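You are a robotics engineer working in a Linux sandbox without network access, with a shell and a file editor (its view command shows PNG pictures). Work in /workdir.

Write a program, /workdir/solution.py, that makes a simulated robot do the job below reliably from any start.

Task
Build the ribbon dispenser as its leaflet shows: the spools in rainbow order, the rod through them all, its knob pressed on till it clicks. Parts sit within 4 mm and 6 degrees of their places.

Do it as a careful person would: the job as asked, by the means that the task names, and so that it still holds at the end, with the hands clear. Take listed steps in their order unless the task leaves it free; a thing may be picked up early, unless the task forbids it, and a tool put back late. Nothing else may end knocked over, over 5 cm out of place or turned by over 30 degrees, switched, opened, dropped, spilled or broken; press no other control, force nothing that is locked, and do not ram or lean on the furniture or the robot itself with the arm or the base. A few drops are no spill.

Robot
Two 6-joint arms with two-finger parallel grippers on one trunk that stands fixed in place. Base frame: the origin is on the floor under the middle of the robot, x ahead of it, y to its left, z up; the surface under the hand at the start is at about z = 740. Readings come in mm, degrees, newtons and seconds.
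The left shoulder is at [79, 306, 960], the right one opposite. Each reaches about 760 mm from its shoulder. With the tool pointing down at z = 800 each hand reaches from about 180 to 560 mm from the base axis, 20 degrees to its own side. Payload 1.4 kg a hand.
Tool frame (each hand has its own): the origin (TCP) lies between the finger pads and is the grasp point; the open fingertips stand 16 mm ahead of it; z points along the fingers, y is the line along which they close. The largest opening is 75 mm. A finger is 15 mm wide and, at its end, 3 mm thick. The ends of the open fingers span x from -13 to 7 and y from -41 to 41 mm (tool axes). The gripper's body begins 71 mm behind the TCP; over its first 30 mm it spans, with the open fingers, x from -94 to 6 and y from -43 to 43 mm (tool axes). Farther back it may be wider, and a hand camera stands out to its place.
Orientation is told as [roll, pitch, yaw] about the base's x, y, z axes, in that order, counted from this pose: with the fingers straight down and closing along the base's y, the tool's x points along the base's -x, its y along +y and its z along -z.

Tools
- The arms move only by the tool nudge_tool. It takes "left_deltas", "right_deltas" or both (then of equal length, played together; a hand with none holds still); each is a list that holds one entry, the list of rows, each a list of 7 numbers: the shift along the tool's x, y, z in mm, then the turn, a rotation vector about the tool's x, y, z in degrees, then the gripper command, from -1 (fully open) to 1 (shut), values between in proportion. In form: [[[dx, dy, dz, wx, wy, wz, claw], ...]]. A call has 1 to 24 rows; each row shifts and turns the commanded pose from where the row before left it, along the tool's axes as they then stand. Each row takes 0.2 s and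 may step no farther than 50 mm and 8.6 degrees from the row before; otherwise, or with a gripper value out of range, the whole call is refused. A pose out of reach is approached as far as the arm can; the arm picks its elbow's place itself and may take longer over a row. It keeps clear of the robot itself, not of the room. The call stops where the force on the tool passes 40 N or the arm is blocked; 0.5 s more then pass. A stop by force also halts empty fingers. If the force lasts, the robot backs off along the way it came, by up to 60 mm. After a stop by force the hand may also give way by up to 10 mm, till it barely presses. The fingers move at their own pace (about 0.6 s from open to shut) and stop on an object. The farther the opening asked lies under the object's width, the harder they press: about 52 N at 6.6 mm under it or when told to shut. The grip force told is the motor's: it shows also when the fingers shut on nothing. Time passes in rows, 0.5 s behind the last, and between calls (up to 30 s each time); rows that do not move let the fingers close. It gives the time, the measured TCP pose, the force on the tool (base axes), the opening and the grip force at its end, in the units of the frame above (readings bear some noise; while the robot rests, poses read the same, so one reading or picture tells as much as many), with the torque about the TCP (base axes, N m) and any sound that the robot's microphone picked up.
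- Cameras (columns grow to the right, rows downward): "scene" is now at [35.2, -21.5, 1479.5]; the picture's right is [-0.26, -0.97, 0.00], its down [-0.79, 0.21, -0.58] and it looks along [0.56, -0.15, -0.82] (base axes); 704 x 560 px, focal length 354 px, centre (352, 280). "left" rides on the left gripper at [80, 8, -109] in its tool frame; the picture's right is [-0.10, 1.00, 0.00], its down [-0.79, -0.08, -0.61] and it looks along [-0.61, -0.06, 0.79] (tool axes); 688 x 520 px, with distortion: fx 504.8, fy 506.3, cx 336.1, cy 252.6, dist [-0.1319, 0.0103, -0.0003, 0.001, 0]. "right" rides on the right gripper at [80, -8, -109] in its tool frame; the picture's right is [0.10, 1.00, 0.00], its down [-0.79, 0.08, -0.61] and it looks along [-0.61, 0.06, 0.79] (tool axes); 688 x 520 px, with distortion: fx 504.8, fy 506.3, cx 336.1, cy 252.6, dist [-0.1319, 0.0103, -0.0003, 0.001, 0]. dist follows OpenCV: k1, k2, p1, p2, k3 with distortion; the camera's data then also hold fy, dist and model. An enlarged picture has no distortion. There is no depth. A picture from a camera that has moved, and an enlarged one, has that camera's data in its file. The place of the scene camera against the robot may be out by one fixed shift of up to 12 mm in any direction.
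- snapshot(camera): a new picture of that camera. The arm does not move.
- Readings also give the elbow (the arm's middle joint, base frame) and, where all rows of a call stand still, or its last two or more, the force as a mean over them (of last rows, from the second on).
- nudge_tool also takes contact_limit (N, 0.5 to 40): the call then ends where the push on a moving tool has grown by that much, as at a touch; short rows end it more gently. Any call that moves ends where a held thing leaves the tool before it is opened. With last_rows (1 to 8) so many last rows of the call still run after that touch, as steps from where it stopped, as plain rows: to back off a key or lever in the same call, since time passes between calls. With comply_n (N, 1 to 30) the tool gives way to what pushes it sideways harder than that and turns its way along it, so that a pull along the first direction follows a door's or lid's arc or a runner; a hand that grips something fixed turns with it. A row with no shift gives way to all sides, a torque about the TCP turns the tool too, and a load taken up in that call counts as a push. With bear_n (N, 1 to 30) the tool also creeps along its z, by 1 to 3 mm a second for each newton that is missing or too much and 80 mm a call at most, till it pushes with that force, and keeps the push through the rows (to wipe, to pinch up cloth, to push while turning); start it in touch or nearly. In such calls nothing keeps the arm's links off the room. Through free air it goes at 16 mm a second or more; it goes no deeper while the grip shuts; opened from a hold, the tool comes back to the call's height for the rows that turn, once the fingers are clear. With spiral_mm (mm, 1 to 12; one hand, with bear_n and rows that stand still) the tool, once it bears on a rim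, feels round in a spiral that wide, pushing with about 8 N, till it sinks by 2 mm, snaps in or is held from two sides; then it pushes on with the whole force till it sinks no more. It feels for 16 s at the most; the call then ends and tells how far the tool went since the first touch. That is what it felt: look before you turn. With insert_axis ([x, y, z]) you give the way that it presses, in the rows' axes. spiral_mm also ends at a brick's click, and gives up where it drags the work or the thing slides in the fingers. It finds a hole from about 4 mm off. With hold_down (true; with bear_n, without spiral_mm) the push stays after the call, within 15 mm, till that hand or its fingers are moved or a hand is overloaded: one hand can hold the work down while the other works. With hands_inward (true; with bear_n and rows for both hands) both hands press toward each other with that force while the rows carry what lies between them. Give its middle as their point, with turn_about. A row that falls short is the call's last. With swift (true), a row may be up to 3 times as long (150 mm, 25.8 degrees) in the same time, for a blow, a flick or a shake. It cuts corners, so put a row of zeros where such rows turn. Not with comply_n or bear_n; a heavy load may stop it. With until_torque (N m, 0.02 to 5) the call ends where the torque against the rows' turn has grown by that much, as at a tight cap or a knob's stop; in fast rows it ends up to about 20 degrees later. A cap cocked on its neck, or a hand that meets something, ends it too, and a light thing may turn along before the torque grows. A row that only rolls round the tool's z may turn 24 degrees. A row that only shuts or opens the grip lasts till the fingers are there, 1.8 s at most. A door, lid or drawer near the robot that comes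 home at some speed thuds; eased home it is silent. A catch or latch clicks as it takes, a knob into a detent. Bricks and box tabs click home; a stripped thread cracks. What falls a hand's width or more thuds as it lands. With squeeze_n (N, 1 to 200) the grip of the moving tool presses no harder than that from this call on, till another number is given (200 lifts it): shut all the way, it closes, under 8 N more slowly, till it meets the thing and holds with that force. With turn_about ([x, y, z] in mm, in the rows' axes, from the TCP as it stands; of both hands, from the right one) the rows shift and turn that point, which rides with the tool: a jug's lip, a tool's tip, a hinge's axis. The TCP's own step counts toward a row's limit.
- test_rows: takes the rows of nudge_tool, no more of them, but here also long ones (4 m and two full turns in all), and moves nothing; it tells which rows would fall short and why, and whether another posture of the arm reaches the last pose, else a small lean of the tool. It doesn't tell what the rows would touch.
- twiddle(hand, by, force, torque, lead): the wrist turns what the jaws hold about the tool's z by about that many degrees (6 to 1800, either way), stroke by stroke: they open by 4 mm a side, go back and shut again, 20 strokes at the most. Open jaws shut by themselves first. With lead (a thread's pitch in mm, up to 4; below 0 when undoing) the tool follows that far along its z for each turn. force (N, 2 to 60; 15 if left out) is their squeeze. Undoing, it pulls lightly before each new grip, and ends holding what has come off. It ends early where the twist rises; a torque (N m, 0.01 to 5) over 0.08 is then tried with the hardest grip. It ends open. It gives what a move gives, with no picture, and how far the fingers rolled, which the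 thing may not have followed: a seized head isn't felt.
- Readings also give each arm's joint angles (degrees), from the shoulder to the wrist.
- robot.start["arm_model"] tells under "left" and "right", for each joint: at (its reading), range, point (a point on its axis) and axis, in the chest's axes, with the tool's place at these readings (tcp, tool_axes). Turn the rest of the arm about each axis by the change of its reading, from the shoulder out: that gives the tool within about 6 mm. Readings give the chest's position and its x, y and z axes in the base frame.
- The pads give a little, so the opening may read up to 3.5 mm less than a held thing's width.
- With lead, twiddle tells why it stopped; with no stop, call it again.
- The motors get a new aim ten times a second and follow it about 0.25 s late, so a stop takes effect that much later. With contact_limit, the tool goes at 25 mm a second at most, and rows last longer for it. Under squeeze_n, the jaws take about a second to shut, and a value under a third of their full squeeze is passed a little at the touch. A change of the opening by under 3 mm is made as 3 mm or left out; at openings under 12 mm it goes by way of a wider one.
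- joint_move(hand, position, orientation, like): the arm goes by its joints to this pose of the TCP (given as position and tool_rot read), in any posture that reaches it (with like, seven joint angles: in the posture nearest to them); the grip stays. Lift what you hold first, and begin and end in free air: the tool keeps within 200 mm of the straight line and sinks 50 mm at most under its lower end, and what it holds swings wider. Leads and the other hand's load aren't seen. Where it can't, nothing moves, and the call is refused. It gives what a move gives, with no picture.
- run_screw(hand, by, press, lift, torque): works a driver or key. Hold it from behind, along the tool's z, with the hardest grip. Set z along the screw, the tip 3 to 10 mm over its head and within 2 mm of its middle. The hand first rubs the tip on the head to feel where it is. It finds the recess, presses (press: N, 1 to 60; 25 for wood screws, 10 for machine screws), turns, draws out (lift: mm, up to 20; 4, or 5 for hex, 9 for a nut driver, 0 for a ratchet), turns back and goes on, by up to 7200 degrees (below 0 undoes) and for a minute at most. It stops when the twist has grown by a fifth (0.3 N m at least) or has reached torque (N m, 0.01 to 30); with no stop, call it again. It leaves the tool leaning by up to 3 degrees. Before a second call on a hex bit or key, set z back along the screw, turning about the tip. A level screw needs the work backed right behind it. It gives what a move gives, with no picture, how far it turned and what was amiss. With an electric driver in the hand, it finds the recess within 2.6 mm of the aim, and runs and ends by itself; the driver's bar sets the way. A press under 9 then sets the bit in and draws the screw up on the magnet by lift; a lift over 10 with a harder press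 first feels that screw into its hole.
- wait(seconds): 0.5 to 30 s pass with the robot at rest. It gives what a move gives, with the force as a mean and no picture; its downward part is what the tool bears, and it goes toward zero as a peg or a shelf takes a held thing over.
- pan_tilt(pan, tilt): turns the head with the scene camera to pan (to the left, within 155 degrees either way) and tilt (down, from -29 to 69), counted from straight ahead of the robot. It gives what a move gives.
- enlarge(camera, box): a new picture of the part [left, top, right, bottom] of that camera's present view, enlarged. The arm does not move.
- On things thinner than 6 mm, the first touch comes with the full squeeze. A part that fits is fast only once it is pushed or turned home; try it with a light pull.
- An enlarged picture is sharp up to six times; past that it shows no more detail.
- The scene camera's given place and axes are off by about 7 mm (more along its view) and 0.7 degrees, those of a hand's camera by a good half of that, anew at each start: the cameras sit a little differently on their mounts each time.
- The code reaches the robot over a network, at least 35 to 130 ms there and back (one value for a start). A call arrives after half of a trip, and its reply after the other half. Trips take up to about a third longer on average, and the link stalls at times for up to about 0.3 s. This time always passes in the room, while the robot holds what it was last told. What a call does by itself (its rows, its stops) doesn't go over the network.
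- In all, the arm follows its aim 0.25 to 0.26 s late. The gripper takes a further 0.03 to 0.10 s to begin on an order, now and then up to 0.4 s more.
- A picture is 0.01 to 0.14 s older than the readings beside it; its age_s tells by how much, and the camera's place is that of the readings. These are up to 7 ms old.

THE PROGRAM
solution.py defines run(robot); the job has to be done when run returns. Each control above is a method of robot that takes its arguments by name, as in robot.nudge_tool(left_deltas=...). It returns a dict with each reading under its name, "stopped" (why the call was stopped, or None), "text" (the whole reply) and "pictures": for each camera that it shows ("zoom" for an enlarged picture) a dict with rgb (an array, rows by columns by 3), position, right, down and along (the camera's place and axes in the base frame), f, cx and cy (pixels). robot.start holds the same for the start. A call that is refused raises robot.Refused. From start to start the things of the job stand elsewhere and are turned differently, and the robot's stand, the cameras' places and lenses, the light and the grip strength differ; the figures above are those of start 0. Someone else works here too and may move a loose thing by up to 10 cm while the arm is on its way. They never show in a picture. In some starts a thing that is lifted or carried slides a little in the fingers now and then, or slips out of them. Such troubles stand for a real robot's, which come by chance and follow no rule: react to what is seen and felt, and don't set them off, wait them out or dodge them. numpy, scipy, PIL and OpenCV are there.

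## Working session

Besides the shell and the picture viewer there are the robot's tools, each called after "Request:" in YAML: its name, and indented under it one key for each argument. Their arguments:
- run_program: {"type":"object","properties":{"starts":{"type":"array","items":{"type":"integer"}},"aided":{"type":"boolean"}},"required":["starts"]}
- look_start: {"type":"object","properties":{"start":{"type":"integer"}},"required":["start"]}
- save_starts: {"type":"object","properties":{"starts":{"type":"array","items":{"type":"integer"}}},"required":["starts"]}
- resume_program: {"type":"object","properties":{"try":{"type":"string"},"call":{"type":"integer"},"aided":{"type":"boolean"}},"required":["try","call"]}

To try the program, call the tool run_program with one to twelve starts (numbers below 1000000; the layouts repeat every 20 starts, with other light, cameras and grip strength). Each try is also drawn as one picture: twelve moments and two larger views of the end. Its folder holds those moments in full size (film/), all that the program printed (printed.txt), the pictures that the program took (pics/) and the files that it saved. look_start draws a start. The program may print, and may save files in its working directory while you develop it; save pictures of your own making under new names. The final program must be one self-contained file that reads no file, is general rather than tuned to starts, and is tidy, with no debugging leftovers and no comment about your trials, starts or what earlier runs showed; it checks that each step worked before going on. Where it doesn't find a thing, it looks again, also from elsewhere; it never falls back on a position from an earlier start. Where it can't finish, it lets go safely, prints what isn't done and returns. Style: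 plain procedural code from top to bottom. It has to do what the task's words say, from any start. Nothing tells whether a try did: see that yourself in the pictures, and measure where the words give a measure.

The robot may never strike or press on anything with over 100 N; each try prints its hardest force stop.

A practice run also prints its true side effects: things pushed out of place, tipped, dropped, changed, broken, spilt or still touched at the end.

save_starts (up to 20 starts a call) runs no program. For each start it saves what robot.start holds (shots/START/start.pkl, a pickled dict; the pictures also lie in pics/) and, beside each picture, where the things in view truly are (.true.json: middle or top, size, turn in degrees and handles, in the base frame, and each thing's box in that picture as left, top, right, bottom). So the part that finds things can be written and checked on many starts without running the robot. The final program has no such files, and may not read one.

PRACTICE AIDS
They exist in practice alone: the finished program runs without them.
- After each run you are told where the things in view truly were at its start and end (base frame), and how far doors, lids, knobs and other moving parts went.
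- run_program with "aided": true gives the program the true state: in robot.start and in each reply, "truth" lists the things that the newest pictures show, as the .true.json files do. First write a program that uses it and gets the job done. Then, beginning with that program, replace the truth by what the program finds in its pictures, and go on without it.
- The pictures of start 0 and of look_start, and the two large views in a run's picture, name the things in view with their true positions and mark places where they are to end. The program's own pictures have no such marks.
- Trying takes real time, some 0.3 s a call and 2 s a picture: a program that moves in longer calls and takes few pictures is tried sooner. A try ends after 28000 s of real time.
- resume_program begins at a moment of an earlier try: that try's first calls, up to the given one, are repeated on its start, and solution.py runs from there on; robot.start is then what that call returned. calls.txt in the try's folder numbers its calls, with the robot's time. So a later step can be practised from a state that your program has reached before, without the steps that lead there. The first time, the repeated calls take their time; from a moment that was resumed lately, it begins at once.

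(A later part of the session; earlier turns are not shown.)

Request:
run_program:
  starts: [201,202,204,206,209,210,215,217,218,211,214,223]

```text
start 201: the program ran to its end; ended at 994 s after 883 calls; force stops 0; side effects: none; picture: runs/033_start201/film.png
truly, at the start (base frame, mm): wooden end plate middle [395.0, 340.0, 788.0], turned -90.0 degrees; wooden end plate middle [395.0, 295.0, 788.0], turned -90.0 degrees; white divider middle [440.0, 195.0, 783.0], turned -90.0 degrees; white divider middle [440.0, 150.0, 783.0], turned -90.0 degrees; white divider middle [345.0, 240.0, 783.0], turned -90.0 degrees; white divider middle [345.0, 195.0, 783.0], turned -90.0 degrees; red satin spool middle [340.0, -290.0, 774.0], turned -180.0 degrees; orange satin spool middle [440.0, -220.0, 774.0], turned -180.0 degrees; yellow satin spool middle [340.0, -360.0, 774.0], turned -180.0 degrees; green satin spool middle [440.0, -360.0, 774.0], turned -180.0 degrees; blue satin spool middle [340.0, -220.0, 774.0], turned -180.0 degrees; purple satin spool middle [440.0, -290.0, 774.0], turned -180.0 degrees; wooden spool rod middle [235.0, -29.0, 762.0], turned -16.0 degrees; teal notched rail middle [283.0, -246.0, 756.0], turned -88.0 degrees; teal notched rail middle [210.0, -285.0, 756.0], turned -90.0 degrees; teal end knob middle [260.0, 180.0, 758.0], turned -89.0 degrees
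truly, at the end (base frame, mm): wooden end plate middle [371.0, 71.0, 796.0], turned -90.0 degrees; wooden end plate middle [371.0, -111.0, 796.0], turned -90.0 degrees; white divider middle [371.0, 40.0, 791.0], turned -90.0 degrees; white divider middle [370.0, 10.0, 791.0], turned -90.0 degrees; white divider middle [370.0, -20.0, 791.0], turned -90.0 degrees; white divider middle [370.0, -50.0, 791.0], turned -90.0 degrees; white divider middle [371.0, -80.0, 791.0], turned -90.0 degrees; red satin spool middle [371.0, 56.0, 794.0], turned 179.0 degrees; orange satin spool middle [371.0, 24.0, 794.0], turned 0.0 degrees; yellow satin spool middle [371.0, -6.0, 794.0], turned -1.0 degrees; green satin spool middle [372.0, -34.0, 794.0], turned 0.0 degrees; blue satin spool middle [372.0, -65.0, 794.0], turned 0.0 degrees; purple satin spool middle [371.0, -96.0, 794.0], turned 0.0 degrees; wooden spool rod middle [371.0, -24.0, 793.0], turned 0.0 degrees; teal notched rail middle [334.0, -20.0, 828.0], turned -90.0 degrees; teal notched rail middle [407.0, -20.0, 828.0], turned 90.0 degrees
The ribbon dispenser is built.

start 202: the program ran to its end; ended at 1129 s after 999 calls; force stops 0; side effects: none; picture: runs/033_start202/film.png
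truly, at the start (base frame, mm): wooden end plate middle [395.0, 340.0, 788.0], turned -90.0 degrees; wooden end plate middle [395.0, 295.0, 788.0], turned -90.0 degrees; white divider middle [440.0, 240.0, 783.0], turned -90.0 degrees; white divider middle [440.0, 195.0, 783.0], turned -90.0 degrees; white divider middle [440.0, 150.0, 783.0], turned -90.0 degrees; white divider middle [345.0, 240.0, 783.0], turned -90.0 degrees; white divider middle [345.0, 195.0, 783.0], turned -90.0 degrees; red satin spool middle [340.0, -290.0, 774.0], turned -180.0 degrees; orange satin spool middle [440.0, -220.0, 774.0], turned -180.0 degrees; yellow satin spool middle [340.0, -360.0, 774.0], turned -180.0 degrees; green satin spool middle [440.0, -360.0, 774.0], turned -180.0 degrees; blue satin spool middle [340.0, -220.0, 774.0], turned -180.0 degrees; purple satin spool middle [440.0, -290.0, 774.0], turned -180.0 degrees; wooden spool rod middle [235.0, -29.0, 762.0], turned -16.0 degrees; teal notched rail middle [260.0, -285.0, 756.0], turned -90.0 degrees; teal notched rail middle [210.0, -285.0, 756.0], turned -90.0 degrees
truly, at the end (base frame, mm): wooden end plate middle [371.0, 71.0, 796.0], turned -90.0 degrees; wooden end plate middle [370.0, -111.0, 796.0], turned -90.0 degrees; white divider middle [371.0, 40.0, 791.0], turned -90.0 degrees; white divider middle [371.0, 10.0, 791.0], turned -90.0 degrees; white divider middle [370.0, -20.0, 791.0], turned -90.0 degrees; white divider middle [371.0, -50.0, 791.0], turned -90.0 degrees; white divider middle [370.0, -80.0, 791.0], turned -90.0 degrees; red satin spool middle [371.0, 56.0, 794.0], turned -180.0 degrees; orange satin spool middle [370.0, 26.0, 795.0], turned 180.0 degrees; yellow satin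 spool middle [371.0, -3.0, 794.0], turned 0.0 degrees; green satin spool middle [371.0, -35.0, 795.0], turned 1.0 degrees; blue satin spool middle [370.0, -66.0, 794.0], turned -178.0 degrees; purple satin spool middle [371.0, -93.0, 794.0], turned 0.0 degrees; wooden spool rod middle [370.0, -24.0, 793.0], turned -1.0 degrees; teal notched rail middle [333.0, -20.0, 828.0], turned 90.0 degrees; teal notched rail middle [407.0, -20.0, 828.0], turned 90.0 degrees
The ribbon dispenser is built.

start 204: the program ran to its end; ended at 1103 s after 1037 calls; force stops 0; side effects: none; picture: runs/033_start204/film.png
truly, at the start (base frame, mm): wooden end plate middle [545.0, 290.0, 788.0], turned -90.0 degrees; wooden end plate middle [545.0, 245.0, 788.0], turned -90.0 degrees; white divider middle [590.0, 190.0, 783.0], turned -90.0 degrees; white divider middle [590.0, 145.0, 783.0], turned -90.0 degrees; white divider middle [590.0, 100.0, 783.0], turned -90.0 degrees; white divider middle [495.0, 190.0, 783.0], turned -90.0 degrees; white divider middle [495.0, 145.0, 783.0], turned -90.0 degrees; red satin spool middle [490.0, -340.0, 774.0], turned 180.0 degrees; orange satin spool middle [590.0, -270.0, 774.0], turned 180.0 degrees; yellow satin spool middle [490.0, -410.0, 774.0], turned 180.0 degrees; green satin spool middle [590.0, -410.0, 774.0], turned 180.0 degrees; blue satin spool middle [490.0, -270.0, 774.0], turned 180.0 degrees; purple satin spool middle [590.0, -340.0, 774.0], turned 180.0 degrees; wooden spool rod middle [385.0, -79.0, 762.0], turned -16.0 degrees; teal notched rail middle [410.0, -335.0, 756.0], turned -90.0 degrees; teal notched rail middle [360.0, -335.0, 756.0], turned -90.0 degrees
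truly, at the end (base frame, mm): wooden end plate middle [521.0, 21.0, 796.0], turned -90.0 degrees; wooden end plate middle [520.0, -161.0, 796.0], turned -90.0 degrees; white divider middle [521.0, -10.0, 791.0], turned -90.0 degrees; white divider middle [520.0, -40.0, 791.0], turned -90.0 degrees; white divider middle [521.0, -70.0, 791.0], turned -90.0 degrees; white divider middle [520.0, -100.0, 791.0], turned -90.0 degrees; white divider middle [521.0, -130.0, 791.0], turned -90.0 degrees; red satin spool middle [521.0, 4.0, 794.0], turned 0.0 degrees; orange satin spool middle [519.0, -25.0, 794.0], turned 180.0 degrees; yellow satin spool middle [521.0, -55.0, 795.0], turned 0.0 degrees; green satin spool middle [523.0, -85.0, 795.0], turned 0.0 degrees; blue satin spool middle [521.0, -115.0, 794.0], turned -180.0 degrees; purple satin spool middle [522.0, -143.0, 794.0], turned 0.0 degrees; wooden spool rod middle [520.0, -74.0, 793.0], turned 0.0 degrees; teal notched rail middle [483.0, -70.0, 828.0], turned 90.0 degrees; teal notched rail middle [557.0, -70.0, 828.0], turned 90.0 degrees
The ribbon dispenser is built.

start 206: the program ran to its end; ended at 1007 s after 922 calls; force stops 0; side effects: none; picture: runs/033_start206/film.png
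truly, at the start (base frame, mm): wooden end plate middle [445.0, 390.0, 788.0], turned -90.0 degrees; wooden end plate middle [445.0, 345.0, 788.0], turned -90.0 degrees; white divider middle [490.0, 290.0, 783.0], turned -90.0 degrees; white divider middle [490.0, 245.0, 783.0], turned -90.0 degrees; white divider middle [490.0, 200.0, 783.0], turned -90.0 degrees; white divider middle [395.0, 290.0, 783.0], turned -90.0 degrees; white divider middle [395.0, 245.0, 783.0], turned -90.0 degrees; red satin spool middle [390.0, -240.0, 774.0], turned -180.0 degrees; orange satin spool middle [490.0, -170.0, 774.0], turned -180.0 degrees; yellow satin spool middle [390.0, -310.0, 774.0], turned -180.0 degrees; green satin spool middle [490.0, -310.0, 774.0], turned -180.0 degrees; blue satin spool middle [390.0, -170.0, 774.0], turned -180.0 degrees; purple satin spool middle [490.0, -240.0, 774.0], turned -180.0 degrees; wooden spool rod middle [285.0, 21.0, 762.0], turned -16.0 degrees; teal notched rail middle [310.0, -235.0, 756.0], turned -90.0 degrees; teal notched rail middle [260.0, -235.0, 756.0], turned -90.0 degrees
truly, at the end (base frame, mm): wooden end plate middle [420.0, 121.0, 796.0], turned -90.0 degrees; wooden end plate middle [421.0, -61.0, 796.0], turned -90.0 degrees; white divider middle [421.0, 90.0, 791.0], turned -90.0 degrees; white divider middle [420.0, 60.0, 791.0], turned -90.0 degrees; white divider middle [420.0, 30.0, 791.0], turned -90.0 degrees; white divider middle [420.0, 0.0, 791.0], turned -90.0 degrees; white divider middle [421.0, -30.0, 791.0], turned -90.0 degrees; red satin spool middle [422.0, 106.0, 794.0], turned 0.0 degrees; orange satin spool middle [421.0, 74.0, 794.0], turned -178.0 degrees; yellow satin spool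 middle [422.0, 45.0, 794.0], turned 0.0 degrees; green satin spool middle [421.0, 17.0, 794.0], turned 180.0 degrees; blue satin spool middle [421.0, -15.0, 794.0], turned 0.0 degrees; purple satin spool middle [420.0, -44.0, 794.0], turned -180.0 degrees; wooden spool rod middle [420.0, 26.0, 793.0], turned 0.0 degrees; teal notched rail middle [383.0, 30.0, 828.0], turned -90.0 degrees; teal notched rail middle [457.0, 30.0, 828.0], turned -90.0 degrees
The ribbon dispenser is built.

start 209: the program ran to its end; ended at 1010 s after 949 calls; force stops 0; side effects: none; picture: runs/033_start209/film.png
truly, at the start (base frame, mm): wooden end plate middle [495.0, 340.0, 788.0], turned -90.0 degrees; wooden end plate middle [495.0, 295.0, 788.0], turned -90.0 degrees; white divider middle [540.0, 240.0, 783.0], turned -90.0 degrees; white divider middle [540.0, 195.0, 783.0], turned -90.0 degrees; white divider middle [540.0, 150.0, 783.0], turned -90.0 degrees; white divider middle [445.0, 240.0, 783.0], turned -90.0 degrees; white divider middle [445.0, 195.0, 783.0], turned -90.0 degrees; red satin spool middle [440.0, -290.0, 774.0], turned 180.0 degrees; orange satin spool middle [540.0, -220.0, 774.0], turned 180.0 degrees; yellow satin spool middle [440.0, -360.0, 774.0], turned 180.0 degrees; green satin spool middle [540.0, -360.0, 774.0], turned 180.0 degrees; blue satin spool middle [440.0, -220.0, 774.0], turned 180.0 degrees; wooden spool rod middle [335.0, -29.0, 762.0], turned -16.0 degrees; teal notched rail middle [360.0, -285.0, 756.0], turned -90.0 degrees; teal notched rail middle [310.0, -285.0, 756.0], turned -90.0 degrees; teal end knob middle [360.0, 180.0, 758.0], turned -89.0 degrees
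truly, at the end (base frame, mm): wooden end plate middle [470.0, 71.0, 796.0], turned -90.0 degrees; wooden end plate middle [470.0, -111.0, 796.0], turned -90.0 degrees; white divider middle [470.0, 40.0, 791.0], turned -90.0 degrees; white divider middle [470.0, 10.0, 791.0], turned -90.0 degrees; white divider middle [470.0, -20.0, 791.0], turned -90.0 degrees; white divider middle [470.0, -50.0, 791.0], turned -90.0 degrees; white divider middle [470.0, -80.0, 791.0], turned -90.0 degrees; red satin spool middle [471.0, 53.0, 794.0], turned 0.0 degrees; orange satin spool middle [470.0, 23.0, 794.0], turned -178.0 degrees; yellow satin spool middle [471.0, -7.0, 794.0], turned 0.0 degrees; green satin spool middle [471.0, -36.0, 795.0], turned 0.0 degrees; blue satin spool middle [471.0, -66.0, 794.0], turned -179.0 degrees; purple satin spool middle [469.0, -96.0, 794.0], turned 180.0 degrees; wooden spool rod middle [470.0, -24.0, 793.0], turned 0.0 degrees; teal notched rail middle [433.0, -19.0, 828.0], turned -90.0 degrees; teal notched rail middle [507.0, -20.0, 828.0], turned -90.0 degrees
The ribbon dispenser is built.

start 210: the program ran to its end; ended at 1047 s after 945 calls; force stops 0; side effects: none; picture: runs/033_start210/film.png
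truly, at the start (base frame, mm): wooden end plate middle [495.0, 240.0, 788.0], turned -90.0 degrees; wooden end plate middle [495.0, 195.0, 788.0], turned -90.0 degrees; white divider middle [540.0, 140.0, 783.0], turned -90.0 degrees; white divider middle [540.0, 95.0, 783.0], turned -90.0 degrees; white divider middle [540.0, 50.0, 783.0], turned -90.0 degrees; white divider middle [445.0, 140.0, 783.0], turned -90.0 degrees; white divider middle [445.0, 95.0, 783.0], turned -90.0 degrees; red satin spool middle [440.0, -390.0, 774.0], turned 180.0 degrees; orange satin spool middle [540.0, -320.0, 774.0], turned 180.0 degrees; yellow satin spool middle [440.0, -460.0, 774.0], turned 180.0 degrees; green satin spool middle [540.0, -460.0, 774.0], turned 180.0 degrees; blue satin spool middle [440.0, -320.0, 774.0], turned 180.0 degrees; purple satin spool middle [540.0, -390.0, 774.0], turned 180.0 degrees; wooden spool rod middle [335.0, -129.0, 762.0], turned -16.0 degrees; teal notched rail middle [360.0, -385.0, 756.0], turned -90.0 degrees; teal notched rail middle [310.0, -385.0, 756.0], turned -90.0 degrees
truly, at the end (base frame, mm): wooden end plate middle [470.0, -29.0, 796.0], turned -90.0 degrees; wooden end plate middle [470.0, -211.0, 796.0], turned -90.0 degrees; white divider middle [471.0, -60.0, 791.0], turned -90.0 degrees; white divider middle [470.0, -90.0, 791.0], turned -90.0 degrees; white divider middle [470.0, -120.0, 791.0], turned -90.0 degrees; white divider middle [470.0, -150.0, 791.0], turned -90.0 degrees; white divider middle [470.0, -180.0, 791.0], turned -90.0 degrees; red satin spool middle [471.0, -46.0, 794.0], turned 0.0 degrees; orange satin spool middle [472.0, -75.0, 795.0], turned 180.0 degrees; yellow satin spool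 middle [471.0, -104.0, 794.0], turned 2.0 degrees; green satin spool middle [470.0, -136.0, 795.0], turned 0.0 degrees; blue satin spool middle [470.0, -166.0, 794.0], turned -179.0 degrees; purple satin spool middle [471.0, -195.0, 794.0], turned 0.0 degrees; wooden spool rod middle [470.0, -125.0, 793.0], turned -1.0 degrees; teal notched rail middle [433.0, -120.0, 828.0], turned -90.0 degrees; teal notched rail middle [507.0, -120.0, 828.0], turned 90.0 degrees
The ribbon dispenser is built.

start 215: the program ran to its end; ended at 1159 s after 743 calls; force stops 0; side effects: none; picture: runs/033_start215/film.png
truly, at the start (base frame, mm): wooden end plate middle [395.0, 340.0, 788.0], turned -90.0 degrees; wooden end plate middle [395.0, 295.0, 788.0], turned -90.0 degrees; white divider middle [440.0, 240.0, 783.0], turned -90.0 degrees; white divider middle [440.0, 195.0, 783.0], turned -90.0 degrees; white divider middle [440.0, 150.0, 783.0], turned -90.0 degrees; white divider middle [345.0, 240.0, 783.0], turned -90.0 degrees; white divider middle [345.0, 195.0, 783.0], turned -90.0 degrees; red satin spool middle [340.0, -290.0, 774.0], turned -180.0 degrees; orange satin spool middle [440.0, -220.0, 774.0], turned -180.0 degrees; yellow satin spool middle [340.0, -360.0, 774.0], turned -180.0 degrees; green satin spool middle [440.0, -360.0, 774.0], turned -180.0 degrees; blue satin spool middle [340.0, -220.0, 774.0], turned -180.0 degrees; purple satin spool middle [440.0, -290.0, 774.0], turned -180.0 degrees; wooden spool rod middle [235.0, -29.0, 762.0], turned -16.0 degrees; teal notched rail middle [260.0, -285.0, 756.0], turned -90.0 degrees; teal notched rail middle [283.0, -261.0, 756.0], turned -91.0 degrees
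truly, at the end (base frame, mm): wooden end plate middle [370.0, 71.0, 796.0], turned -90.0 degrees; wooden end plate middle [370.0, -111.0, 796.0], turned -90.0 degrees; white divider middle [370.0, 10.0, 791.0], turned -90.0 degrees; white divider middle [370.0, -20.0, 791.0], turned -90.0 degrees; white divider middle [435.0, 115.0, 765.0], turned -90.0 degrees; white divider middle [370.0, -50.0, 791.0], turned -90.0 degrees; white divider middle [370.0, -80.0, 791.0], turned -90.0 degrees; red satin spool middle [340.0, -290.0, 774.0], turned 180.0 degrees; orange satin spool middle [440.0, -220.0, 774.0], turned 180.0 degrees; yellow satin spool middle [340.0, -360.0, 774.0], turned 180.0 degrees; green satin spool middle [440.0, -360.0, 774.0], turned 180.0 degrees; blue satin spool middle [340.0, -220.0, 774.0], turned 180.0 degrees; purple satin spool middle [440.0, -290.0, 774.0], turned 180.0 degrees; wooden spool rod middle [235.0, -29.0, 762.0], turned -17.0 degrees; teal notched rail middle [260.0, -285.0, 756.0], turned -90.0 degrees; teal notched rail middle [283.0, -261.0, 756.0], turned -91.0 degrees
Not done: step 7, white divider
Not done: step 8, red spool
Not done: step 9, orange spool
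Not done: step 10, yellow spool
Not done: step 11, green spool
Not done: step 12, blue spool
Not done: step 13, purple spool
Not done: step 14, wood rod
Not done: step 15, teal knob
Not done: step 16, teal rail
Not done: step 17, teal rail

start 217: the program ran to its end; ended at 1225 s after 1098 calls; force stops 0; side effects: none; picture: runs/033_start217/film.png
truly, at the start (base frame, mm): wooden end plate middle [445.0, 290.0, 788.0], turned -90.0 degrees; wooden end plate middle [445.0, 245.0, 788.0], turned -90.0 degrees; white divider middle [490.0, 190.0, 783.0], turned -90.0 degrees; white divider middle [490.0, 145.0, 783.0], turned -90.0 degrees; white divider middle [490.0, 100.0, 783.0], turned -90.0 degrees; white divider middle [395.0, 190.0, 783.0], turned -90.0 degrees; white divider middle [395.0, 145.0, 783.0], turned -90.0 degrees; red satin spool middle [390.0, -340.0, 774.0], turned 180.0 degrees; orange satin spool middle [490.0, -270.0, 774.0], turned 180.0 degrees; yellow satin spool middle [390.0, -410.0, 774.0], turned 180.0 degrees; green satin spool middle [490.0, -410.0, 774.0], turned 180.0 degrees; blue satin spool middle [390.0, -270.0, 774.0], turned 180.0 degrees; purple satin spool middle [490.0, -340.0, 774.0], turned 180.0 degrees; wooden spool rod middle [285.0, -79.0, 762.0], turned -16.0 degrees; teal notched rail middle [310.0, -335.0, 756.0], turned -90.0 degrees; teal notched rail middle [260.0, -335.0, 756.0], turned -90.0 degrees
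truly, at the end (base frame, mm): wooden end plate middle [420.0, 21.0, 796.0], turned -90.0 degrees; wooden end plate middle [420.0, -161.0, 796.0], turned -90.0 degrees; white divider middle [421.0, -10.0, 791.0], turned -90.0 degrees; white divider middle [420.0, -40.0, 791.0], turned -90.0 degrees; white divider middle [420.0, -70.0, 791.0], turned -90.0 degrees; white divider middle [420.0, -100.0, 791.0], turned -90.0 degrees; white divider middle [421.0, -130.0, 791.0], turned -90.0 degrees; red satin spool middle [421.0, 5.0, 794.0], turned 0.0 degrees; orange satin spool middle [421.0, -24.0, 794.0], turned 178.0 degrees; yellow satin spool middle [421.0, -56.0, 795.0], turned -1.0 degrees; green satin spool middle [420.0, -85.0, 795.0], turned 0.0 degrees; blue satin spool middle [420.0, -113.0, 794.0], turned 179.0 degrees; purple satin spool middle [421.0, -146.0, 794.0], turned 0.0 degrees; wooden spool rod middle [420.0, -74.0, 793.0], turned 0.0 degrees; teal notched rail middle [383.0, -70.0, 828.0], turned 90.0 degrees; teal notched rail middle [457.0, -70.0, 828.0], turned -90.0 degrees
The ribbon dispenser is built.

start 218: the program ran to its end; ended at 2007 s after 1404 calls; force stops 0; side effects: none; picture: runs/033_start218/film.png
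truly, at the start (base frame, mm): wooden end plate middle [395.0, 290.0, 788.0], turned -90.0 degrees; wooden end plate middle [395.0, 245.0, 788.0], turned -90.0 degrees; white divider middle [440.0, 190.0, 783.0], turned -90.0 degrees; white divider middle [440.0, 145.0, 783.0], turned -90.0 degrees; white divider middle [440.0, 100.0, 783.0], turned -90.0 degrees; white divider middle [345.0, 190.0, 783.0], turned -90.0 degrees; white divider middle [345.0, 145.0, 783.0], turned -90.0 degrees; red satin spool middle [340.0, -340.0, 774.0], turned 180.0 degrees; orange satin spool middle [440.0, -270.0, 774.0], turned 180.0 degrees; yellow satin spool middle [340.0, -410.0, 774.0], turned 180.0 degrees; green satin spool middle [440.0, -410.0, 774.0], turned 180.0 degrees; blue satin spool middle [340.0, -270.0, 774.0], turned 180.0 degrees; purple satin spool middle [440.0, -340.0, 774.0], turned 180.0 degrees; wooden spool rod middle [235.0, -79.0, 762.0], turned -16.0 degrees; teal notched rail middle [183.0, -395.0, 756.0], turned 88.0 degrees; teal notched rail middle [210.0, -335.0, 756.0], turned -90.0 degrees
truly, at the end (base frame, mm): wooden end plate middle [370.0, 17.0, 796.0], turned -90.0 degrees; wooden end plate middle [371.0, -165.0, 796.0], turned -90.0 degrees; white divider middle [370.0, -14.0, 791.0], turned -90.0 degrees; white divider middle [370.0, -44.0, 791.0], turned -90.0 degrees; white divider middle [370.0, -74.0, 791.0], turned -90.0 degrees; white divider middle [370.0, -104.0, 791.0], turned -90.0 degrees; white divider middle [371.0, -134.0, 791.0], turned -90.0 degrees; red satin spool middle [370.0, 1.0, 794.0], turned 0.0 degrees; orange satin spool middle [370.0, -28.0, 794.0], turned 180.0 degrees; yellow satin spool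 middle [370.0, -58.0, 795.0], turned 1.0 degrees; green satin spool middle [372.0, -88.0, 794.0], turned 0.0 degrees; blue satin spool middle [371.0, -117.0, 794.0], turned 179.0 degrees; purple satin spool middle [371.0, -147.0, 794.0], turned 179.0 degrees; wooden spool rod middle [370.0, -78.0, 793.0], turned -180.0 degrees; teal notched rail middle [333.0, -74.0, 828.0], turned 90.0 degrees; teal notched rail middle [407.0, -74.0, 828.0], turned 90.0 degrees
The ribbon dispenser is built.

start 211: the program ran to its end; ended at 1050 s after 913 calls; force stops 0; side effects: none; picture: runs/033_start211/film.png
truly, at the start (base frame, mm): wooden end plate middle [545.0, 340.0, 788.0], turned -90.0 degrees; wooden end plate middle [545.0, 295.0, 788.0], turned -90.0 degrees; white divider middle [590.0, 240.0, 783.0], turned -90.0 degrees; white divider middle [590.0, 195.0, 783.0], turned -90.0 degrees; white divider middle [590.0, 150.0, 783.0], turned -90.0 degrees; white divider middle [495.0, 240.0, 783.0], turned -90.0 degrees; white divider middle [495.0, 195.0, 783.0], turned -90.0 degrees; red satin spool middle [490.0, -290.0, 774.0], turned 180.0 degrees; orange satin spool middle [590.0, -220.0, 774.0], turned 180.0 degrees; yellow satin spool middle [490.0, -360.0, 774.0], turned 180.0 degrees; green satin spool middle [590.0, -360.0, 774.0], turned 180.0 degrees; blue satin spool middle [490.0, -220.0, 774.0], turned 180.0 degrees; purple satin spool middle [590.0, -290.0, 774.0], turned 180.0 degrees; wooden spool rod middle [385.0, -29.0, 762.0], turned -16.0 degrees; teal notched rail middle [410.0, -285.0, 756.0], turned -90.0 degrees; teal notched rail middle [328.0, -271.0, 756.0], turned -89.0 degrees
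truly, at the end (base frame, mm): wooden end plate middle [520.0, 71.0, 796.0], turned -90.0 degrees; wooden end plate middle [521.0, -111.0, 796.0], turned -90.0 degrees; white divider middle [521.0, 40.0, 791.0], turned -90.0 degrees; white divider middle [521.0, 10.0, 791.0], turned -90.0 degrees; white divider middle [521.0, -20.0, 791.0], turned -90.0 degrees; white divider middle [521.0, -50.0, 791.0], turned -90.0 degrees; white divider middle [521.0, -80.0, 791.0], turned -90.0 degrees; red satin spool middle [518.0, 56.0, 794.0], turned 0.0 degrees; orange satin spool middle [522.0, 25.0, 794.0], turned 0.0 degrees; yellow satin spool middle [522.0, -5.0, 794.0], turned 0.0 degrees; green satin spool middle [523.0, -35.0, 794.0], turned 0.0 degrees; blue satin spool middle [521.0, -65.0, 795.0], turned -180.0 degrees; purple satin spool middle [521.0, -94.0, 794.0], turned 0.0 degrees; wooden spool rod middle [521.0, -24.0, 793.0], turned 0.0 degrees; teal notched rail middle [484.0, -20.0, 828.0], turned -90.0 degrees; teal notched rail middle [557.0, -20.0, 828.0], turned -90.0 degrees
The ribbon dispenser is built.

start 214: the program ran to its end; ended at 1205 s after 992 calls; force stops 0; side effects: none; picture: runs/033_start214/film.png
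truly, at the start (base frame, mm): wooden end plate middle [445.0, 290.0, 788.0], turned -90.0 degrees; wooden end plate middle [445.0, 245.0, 788.0], turned -90.0 degrees; white divider middle [490.0, 145.0, 783.0], turned -90.0 degrees; white divider middle [490.0, 100.0, 783.0], turned -90.0 degrees; white divider middle [395.0, 190.0, 783.0], turned -90.0 degrees; white divider middle [395.0, 145.0, 783.0], turned -90.0 degrees; red satin spool middle [390.0, -340.0, 774.0], turned 180.0 degrees; orange satin spool middle [490.0, -270.0, 774.0], turned 180.0 degrees; yellow satin spool middle [390.0, -410.0, 774.0], turned 180.0 degrees; green satin spool middle [490.0, -410.0, 774.0], turned 180.0 degrees; blue satin spool middle [390.0, -270.0, 774.0], turned 180.0 degrees; purple satin spool middle [490.0, -340.0, 774.0], turned 180.0 degrees; wooden spool rod middle [285.0, -79.0, 762.0], turned -16.0 degrees; teal notched rail middle [334.0, -386.0, 756.0], turned 84.0 degrees; teal notched rail middle [260.0, -335.0, 756.0], turned -90.0 degrees; teal end knob middle [310.0, 130.0, 758.0], turned -89.0 degrees
truly, at the end (base frame, mm): wooden end plate middle [420.0, 21.0, 796.0], turned -90.0 degrees; wooden end plate middle [420.0, -161.0, 796.0], turned -90.0 degrees; white divider middle [421.0, -10.0, 791.0], turned -90.0 degrees; white divider middle [420.0, -40.0, 791.0], turned -90.0 degrees; white divider middle [420.0, -70.0, 791.0], turned -90.0 degrees; white divider middle [421.0, -100.0, 791.0], turned -90.0 degrees; white divider middle [420.0, -130.0, 791.0], turned -90.0 degrees; red satin spool middle [421.0, 4.0, 794.0], turned -1.0 degrees; orange satin spool middle [421.0, -25.0, 795.0], turned -180.0 degrees; yellow satin spool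 middle [421.0, -56.0, 795.0], turned 0.0 degrees; green satin spool middle [421.0, -85.0, 795.0], turned 0.0 degrees; blue satin spool middle [420.0, -115.0, 795.0], turned -179.0 degrees; purple satin spool middle [420.0, -146.0, 794.0], turned 0.0 degrees; wooden spool rod middle [420.0, -74.0, 793.0], turned 0.0 degrees; teal notched rail middle [383.0, -70.0, 828.0], turned -90.0 degrees; teal notched rail middle [457.0, -70.0, 828.0], turned -90.0 degrees
The ribbon dispenser is built.

start 223: the program ran to its end; ended at 1093 s after 1007 calls; force stops 0; side effects: none; picture: runs/033_start223/film.png
truly, at the start (base frame, mm): wooden end plate middle [445.0, 290.0, 788.0], turned -90.0 degrees; wooden end plate middle [445.0, 245.0, 788.0], turned -90.0 degrees; white divider middle [490.0, 190.0, 783.0], turned -90.0 degrees; white divider middle [490.0, 145.0, 783.0], turned -90.0 degrees; white divider middle [490.0, 100.0, 783.0], turned -90.0 degrees; white divider middle [395.0, 190.0, 783.0], turned -90.0 degrees; white divider middle [395.0, 145.0, 783.0], turned -90.0 degrees; red satin spool middle [390.0, -340.0, 774.0], turned 180.0 degrees; orange satin spool middle [490.0, -270.0, 774.0], turned 180.0 degrees; yellow satin spool middle [390.0, -410.0, 774.0], turned 180.0 degrees; green satin spool middle [490.0, -410.0, 774.0], turned 180.0 degrees; blue satin spool middle [390.0, -270.0, 774.0], turned 180.0 degrees; purple satin spool middle [490.0, -340.0, 774.0], turned 180.0 degrees; wooden spool rod middle [285.0, -79.0, 762.0], turned -16.0 degrees; teal notched rail middle [310.0, -335.0, 756.0], turned -90.0 degrees; teal notched rail middle [260.0, -335.0, 756.0], turned -90.0 degrees
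truly, at the end (base frame, mm): wooden end plate middle [420.0, 21.0, 796.0], turned -90.0 degrees; wooden end plate middle [420.0, -161.0, 796.0], turned -90.0 degrees; white divider middle [421.0, -10.0, 791.0], turned -90.0 degrees; white divider middle [421.0, -40.0, 791.0], turned -90.0 degrees; white divider middle [420.0, -70.0, 791.0], turned -90.0 degrees; white divider middle [421.0, -100.0, 791.0], turned -90.0 degrees; white divider middle [421.0, -130.0, 791.0], turned -90.0 degrees; red satin spool middle [421.0, 4.0, 794.0], turned 0.0 degrees; orange satin spool middle [421.0, -26.0, 794.0], turned -178.0 degrees; yellow satin spool middle [421.0, -56.0, 794.0], turned 0.0 degrees; green satin spool middle [422.0, -85.0, 795.0], turned 179.0 degrees; blue satin spool middle [420.0, -115.0, 795.0], turned 0.0 degrees; purple satin spool middle [420.0, -146.0, 794.0], turned -2.0 degrees; wooden spool rod middle [420.0, -75.0, 793.0], turned 4.0 degrees; teal notched rail middle [383.0, -70.0, 828.0], turned -90.0 degrees; teal notched rail middle [457.0, -70.0, 828.0], turned -90.0 degrees
The ribbon dispenser is built.
```

```bash
cd /workdir; cp solution.py dev/solution_033.py; ls runs/033_start215 runs/033_start215/film; ls runs/033_start215/pics | wc -l; head -5 runs/033_start215/calls.txt | cut -c1-300; cat dev/grid.py
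```

```text
runs/033_start215:
calls.txt
film
film.png
pics
printed.txt
solution.py

runs/033_start215/film:
00_0s.png
01_60s.png
02_102s.png
03_133s.png
04_191s.png
05_273s.png
06_379s.png
07_529s.png
08_736s.png
09_870s.png
10_1019s.png
11_1159s.png
374
1 0.1 s snapshot
2 0.7 s snapshot
3 1.0 s test_rows
4 5.0 s nudge_tool
5 6.2 s pan_tilt
import cv2,numpy as np,sys
r='/workdir/runs/'+sys.argv[1]+'/'
ims=[cv2.resize(cv2.imread(r+f'v{int(n):04d}.jpg'),(600,450)) for n in sys.argv[2:]]
ims+=[ims[0]*0]*(len(ims)%2)
cv2.imwrite('/tmp/a.jpg',np.vstack([np.hstack(ims[i:i+2]) for i in range(0,len(ims),2)]))
```

View /workdir/runs/033_start215/film.png

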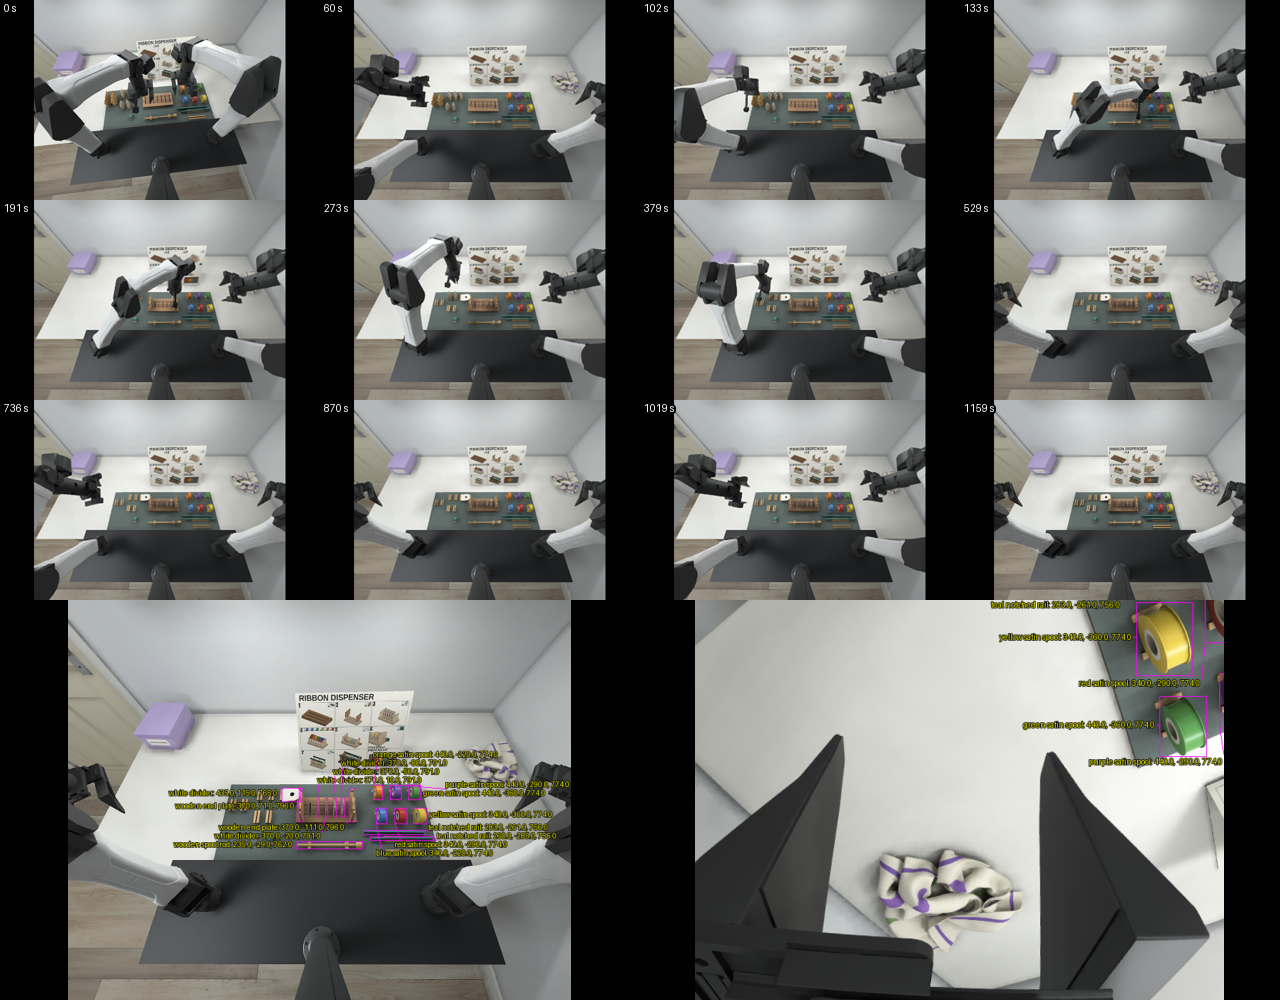

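View /workdir/runs/033_start218/film.png

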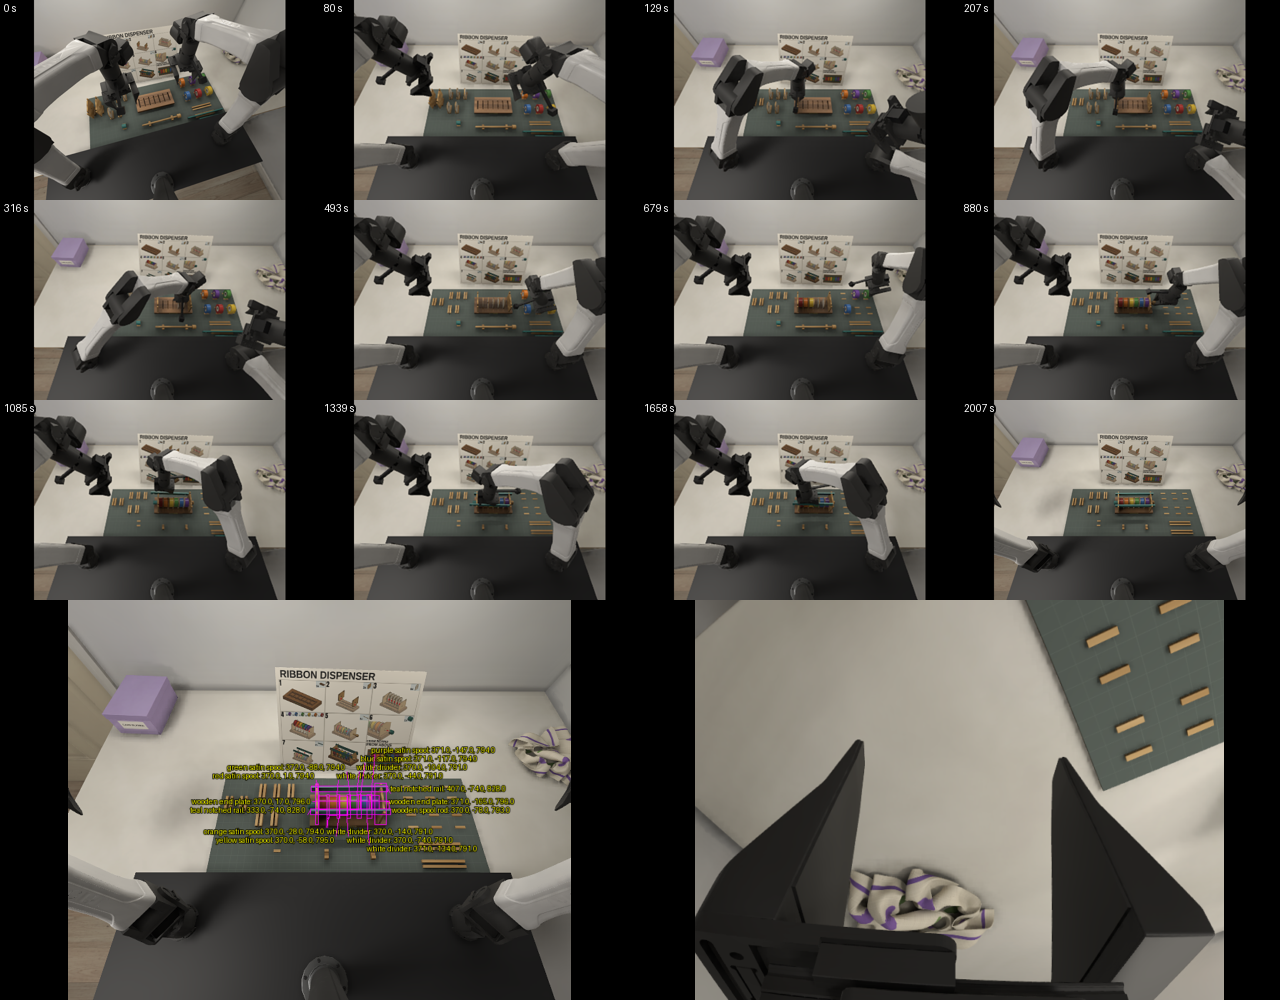

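```bash
cd /workdir; ls runs/033_start215/pics | head -8; awk '$2>150 && $2<300' runs/033_start215/calls.txt | cut -c1-60 | paste - - - - | head -70
```

```text
000_left.json
000_left.png
000_right.json
000_right.png
000_scene.json
000_scene.png
001_left.json
001_left.png
84 150.8 s nudge_tool	85 150.9 s enlarge	86 151.2 s test_rows	87 155.4 s nudge_tool
88 155.6 s snapshot	89 155.9 s enlarge	90 156.4 s test_rows	91 159.2 s nudge_tool
92 159.3 s snapshot	93 159.7 s enlarge	94 160.1 s test_rows	95 165.7 s nudge_tool
96 165.8 s test_rows	97 169.9 s nudge_tool	98 170.0 s snapshot	99 170.3 s enlarge
100 170.8 s test_rows	101 171.6 s nudge_tool	102 172.8 s nudge_tool	103 172.9 s test_rows
104 174.4 s nudge_tool	105 174.5 s test_rows	106 175.5 s nudge_tool	107 175.6 s snapshot
108 176.0 s enlarge	109 176.7 s test_rows	110 179.2 s nudge_tool	111 179.3 s snapshot
112 179.7 s test_rows	113 181.6 s nudge_tool	114 181.7 s snapshot	115 182.0 s test_rows
116 183.7 s nudge_tool	117 183.8 s snapshot	118 185.2 s nudge_tool	119 185.3 s test_rows
120 186.5 s nudge_tool	121 186.7 s enlarge	122 186.9 s test_rows	123 191.1 s nudge_tool
124 191.2 s snapshot	125 191.6 s enlarge	126 192.1 s test_rows	127 194.7 s nudge_tool
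128 194.8 s snapshot	129 195.2 s enlarge	130 195.7 s test_rows	131 201.1 s nudge_tool
132 201.2 s test_rows	133 204.4 s nudge_tool	134 204.5 s snapshot	135 204.9 s enlarge
136 205.3 s test_rows	137 206.1 s nudge_tool	138 207.3 s nudge_tool	139 207.5 s test_rows
140 208.9 s nudge_tool	141 209.0 s test_rows	142 210.0 s nudge_tool	143 210.1 s snapshot
144 210.5 s enlarge	145 211.2 s test_rows	146 214.8 s nudge_tool	147 214.9 s snapshot
148 215.3 s test_rows	149 217.3 s nudge_tool	150 217.5 s snapshot	151 217.8 s test_rows
152 219.6 s nudge_tool	153 219.7 s snapshot	154 220.1 s test_rows	155 221.7 s nudge_tool
156 221.8 s snapshot	157 223.7 s nudge_tool	158 223.8 s test_rows	159 225.0 s nudge_tool
160 225.2 s enlarge	161 225.4 s test_rows	162 229.8 s nudge_tool	163 229.9 s snapshot
164 230.3 s enlarge	165 230.8 s test_rows	166 233.5 s nudge_tool	167 233.6 s snapshot
168 233.9 s enlarge	169 234.2 s test_rows	170 236.1 s nudge_tool	171 236.2 s snapshot
172 236.5 s enlarge	173 237.0 s test_rows	174 238.8 s nudge_tool	175 238.9 s snapshot
176 239.2 s enlarge	177 239.8 s test_rows	178 245.2 s nudge_tool	179 245.3 s test_rows
180 248.7 s nudge_tool	181 248.8 s snapshot	182 249.2 s enlarge	183 249.5 s test_rows
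184 250.3 s nudge_tool	185 251.5 s nudge_tool	186 251.7 s test_rows	187 253.1 s nudge_tool
188 253.3 s test_rows	189 254.3 s nudge_tool	190 254.4 s snapshot	191 254.8 s enlarge
192 255.5 s test_rows	193 258.5 s nudge_tool	194 258.6 s snapshot	195 258.9 s test_rows
196 260.9 s nudge_tool	197 261.1 s snapshot	198 261.4 s test_rows	199 263.2 s nudge_tool
200 263.3 s snapshot	201 263.6 s test_rows	202 265.3 s nudge_tool	203 265.4 s snapshot
204 266.8 s nudge_tool	205 266.9 s test_rows	206 268.2 s nudge_tool	207 268.3 s enlarge
208 268.5 s test_rows	209 270.7 s nudge_tool	210 271.9 s nudge_tool	211 272.0 s test_rows
212 273.4 s nudge_tool	213 273.6 s test_rows	214 277.8 s nudge_tool	215 278.1 s test_rows
216 283.5 s nudge_tool	217 283.6 s test_rows	218 285.0 s nudge_tool	219 285.1 s enlarge
220 285.3 s enlarge	221 285.8 s test_rows	222 291.2 s nudge_tool	223 291.3 s test_rows
224 293.1 s nudge_tool	225 293.3 s enlarge	226 293.9 s test_rows	227 299.4 s nudge_tool
228 299.5 s test_rows			
```

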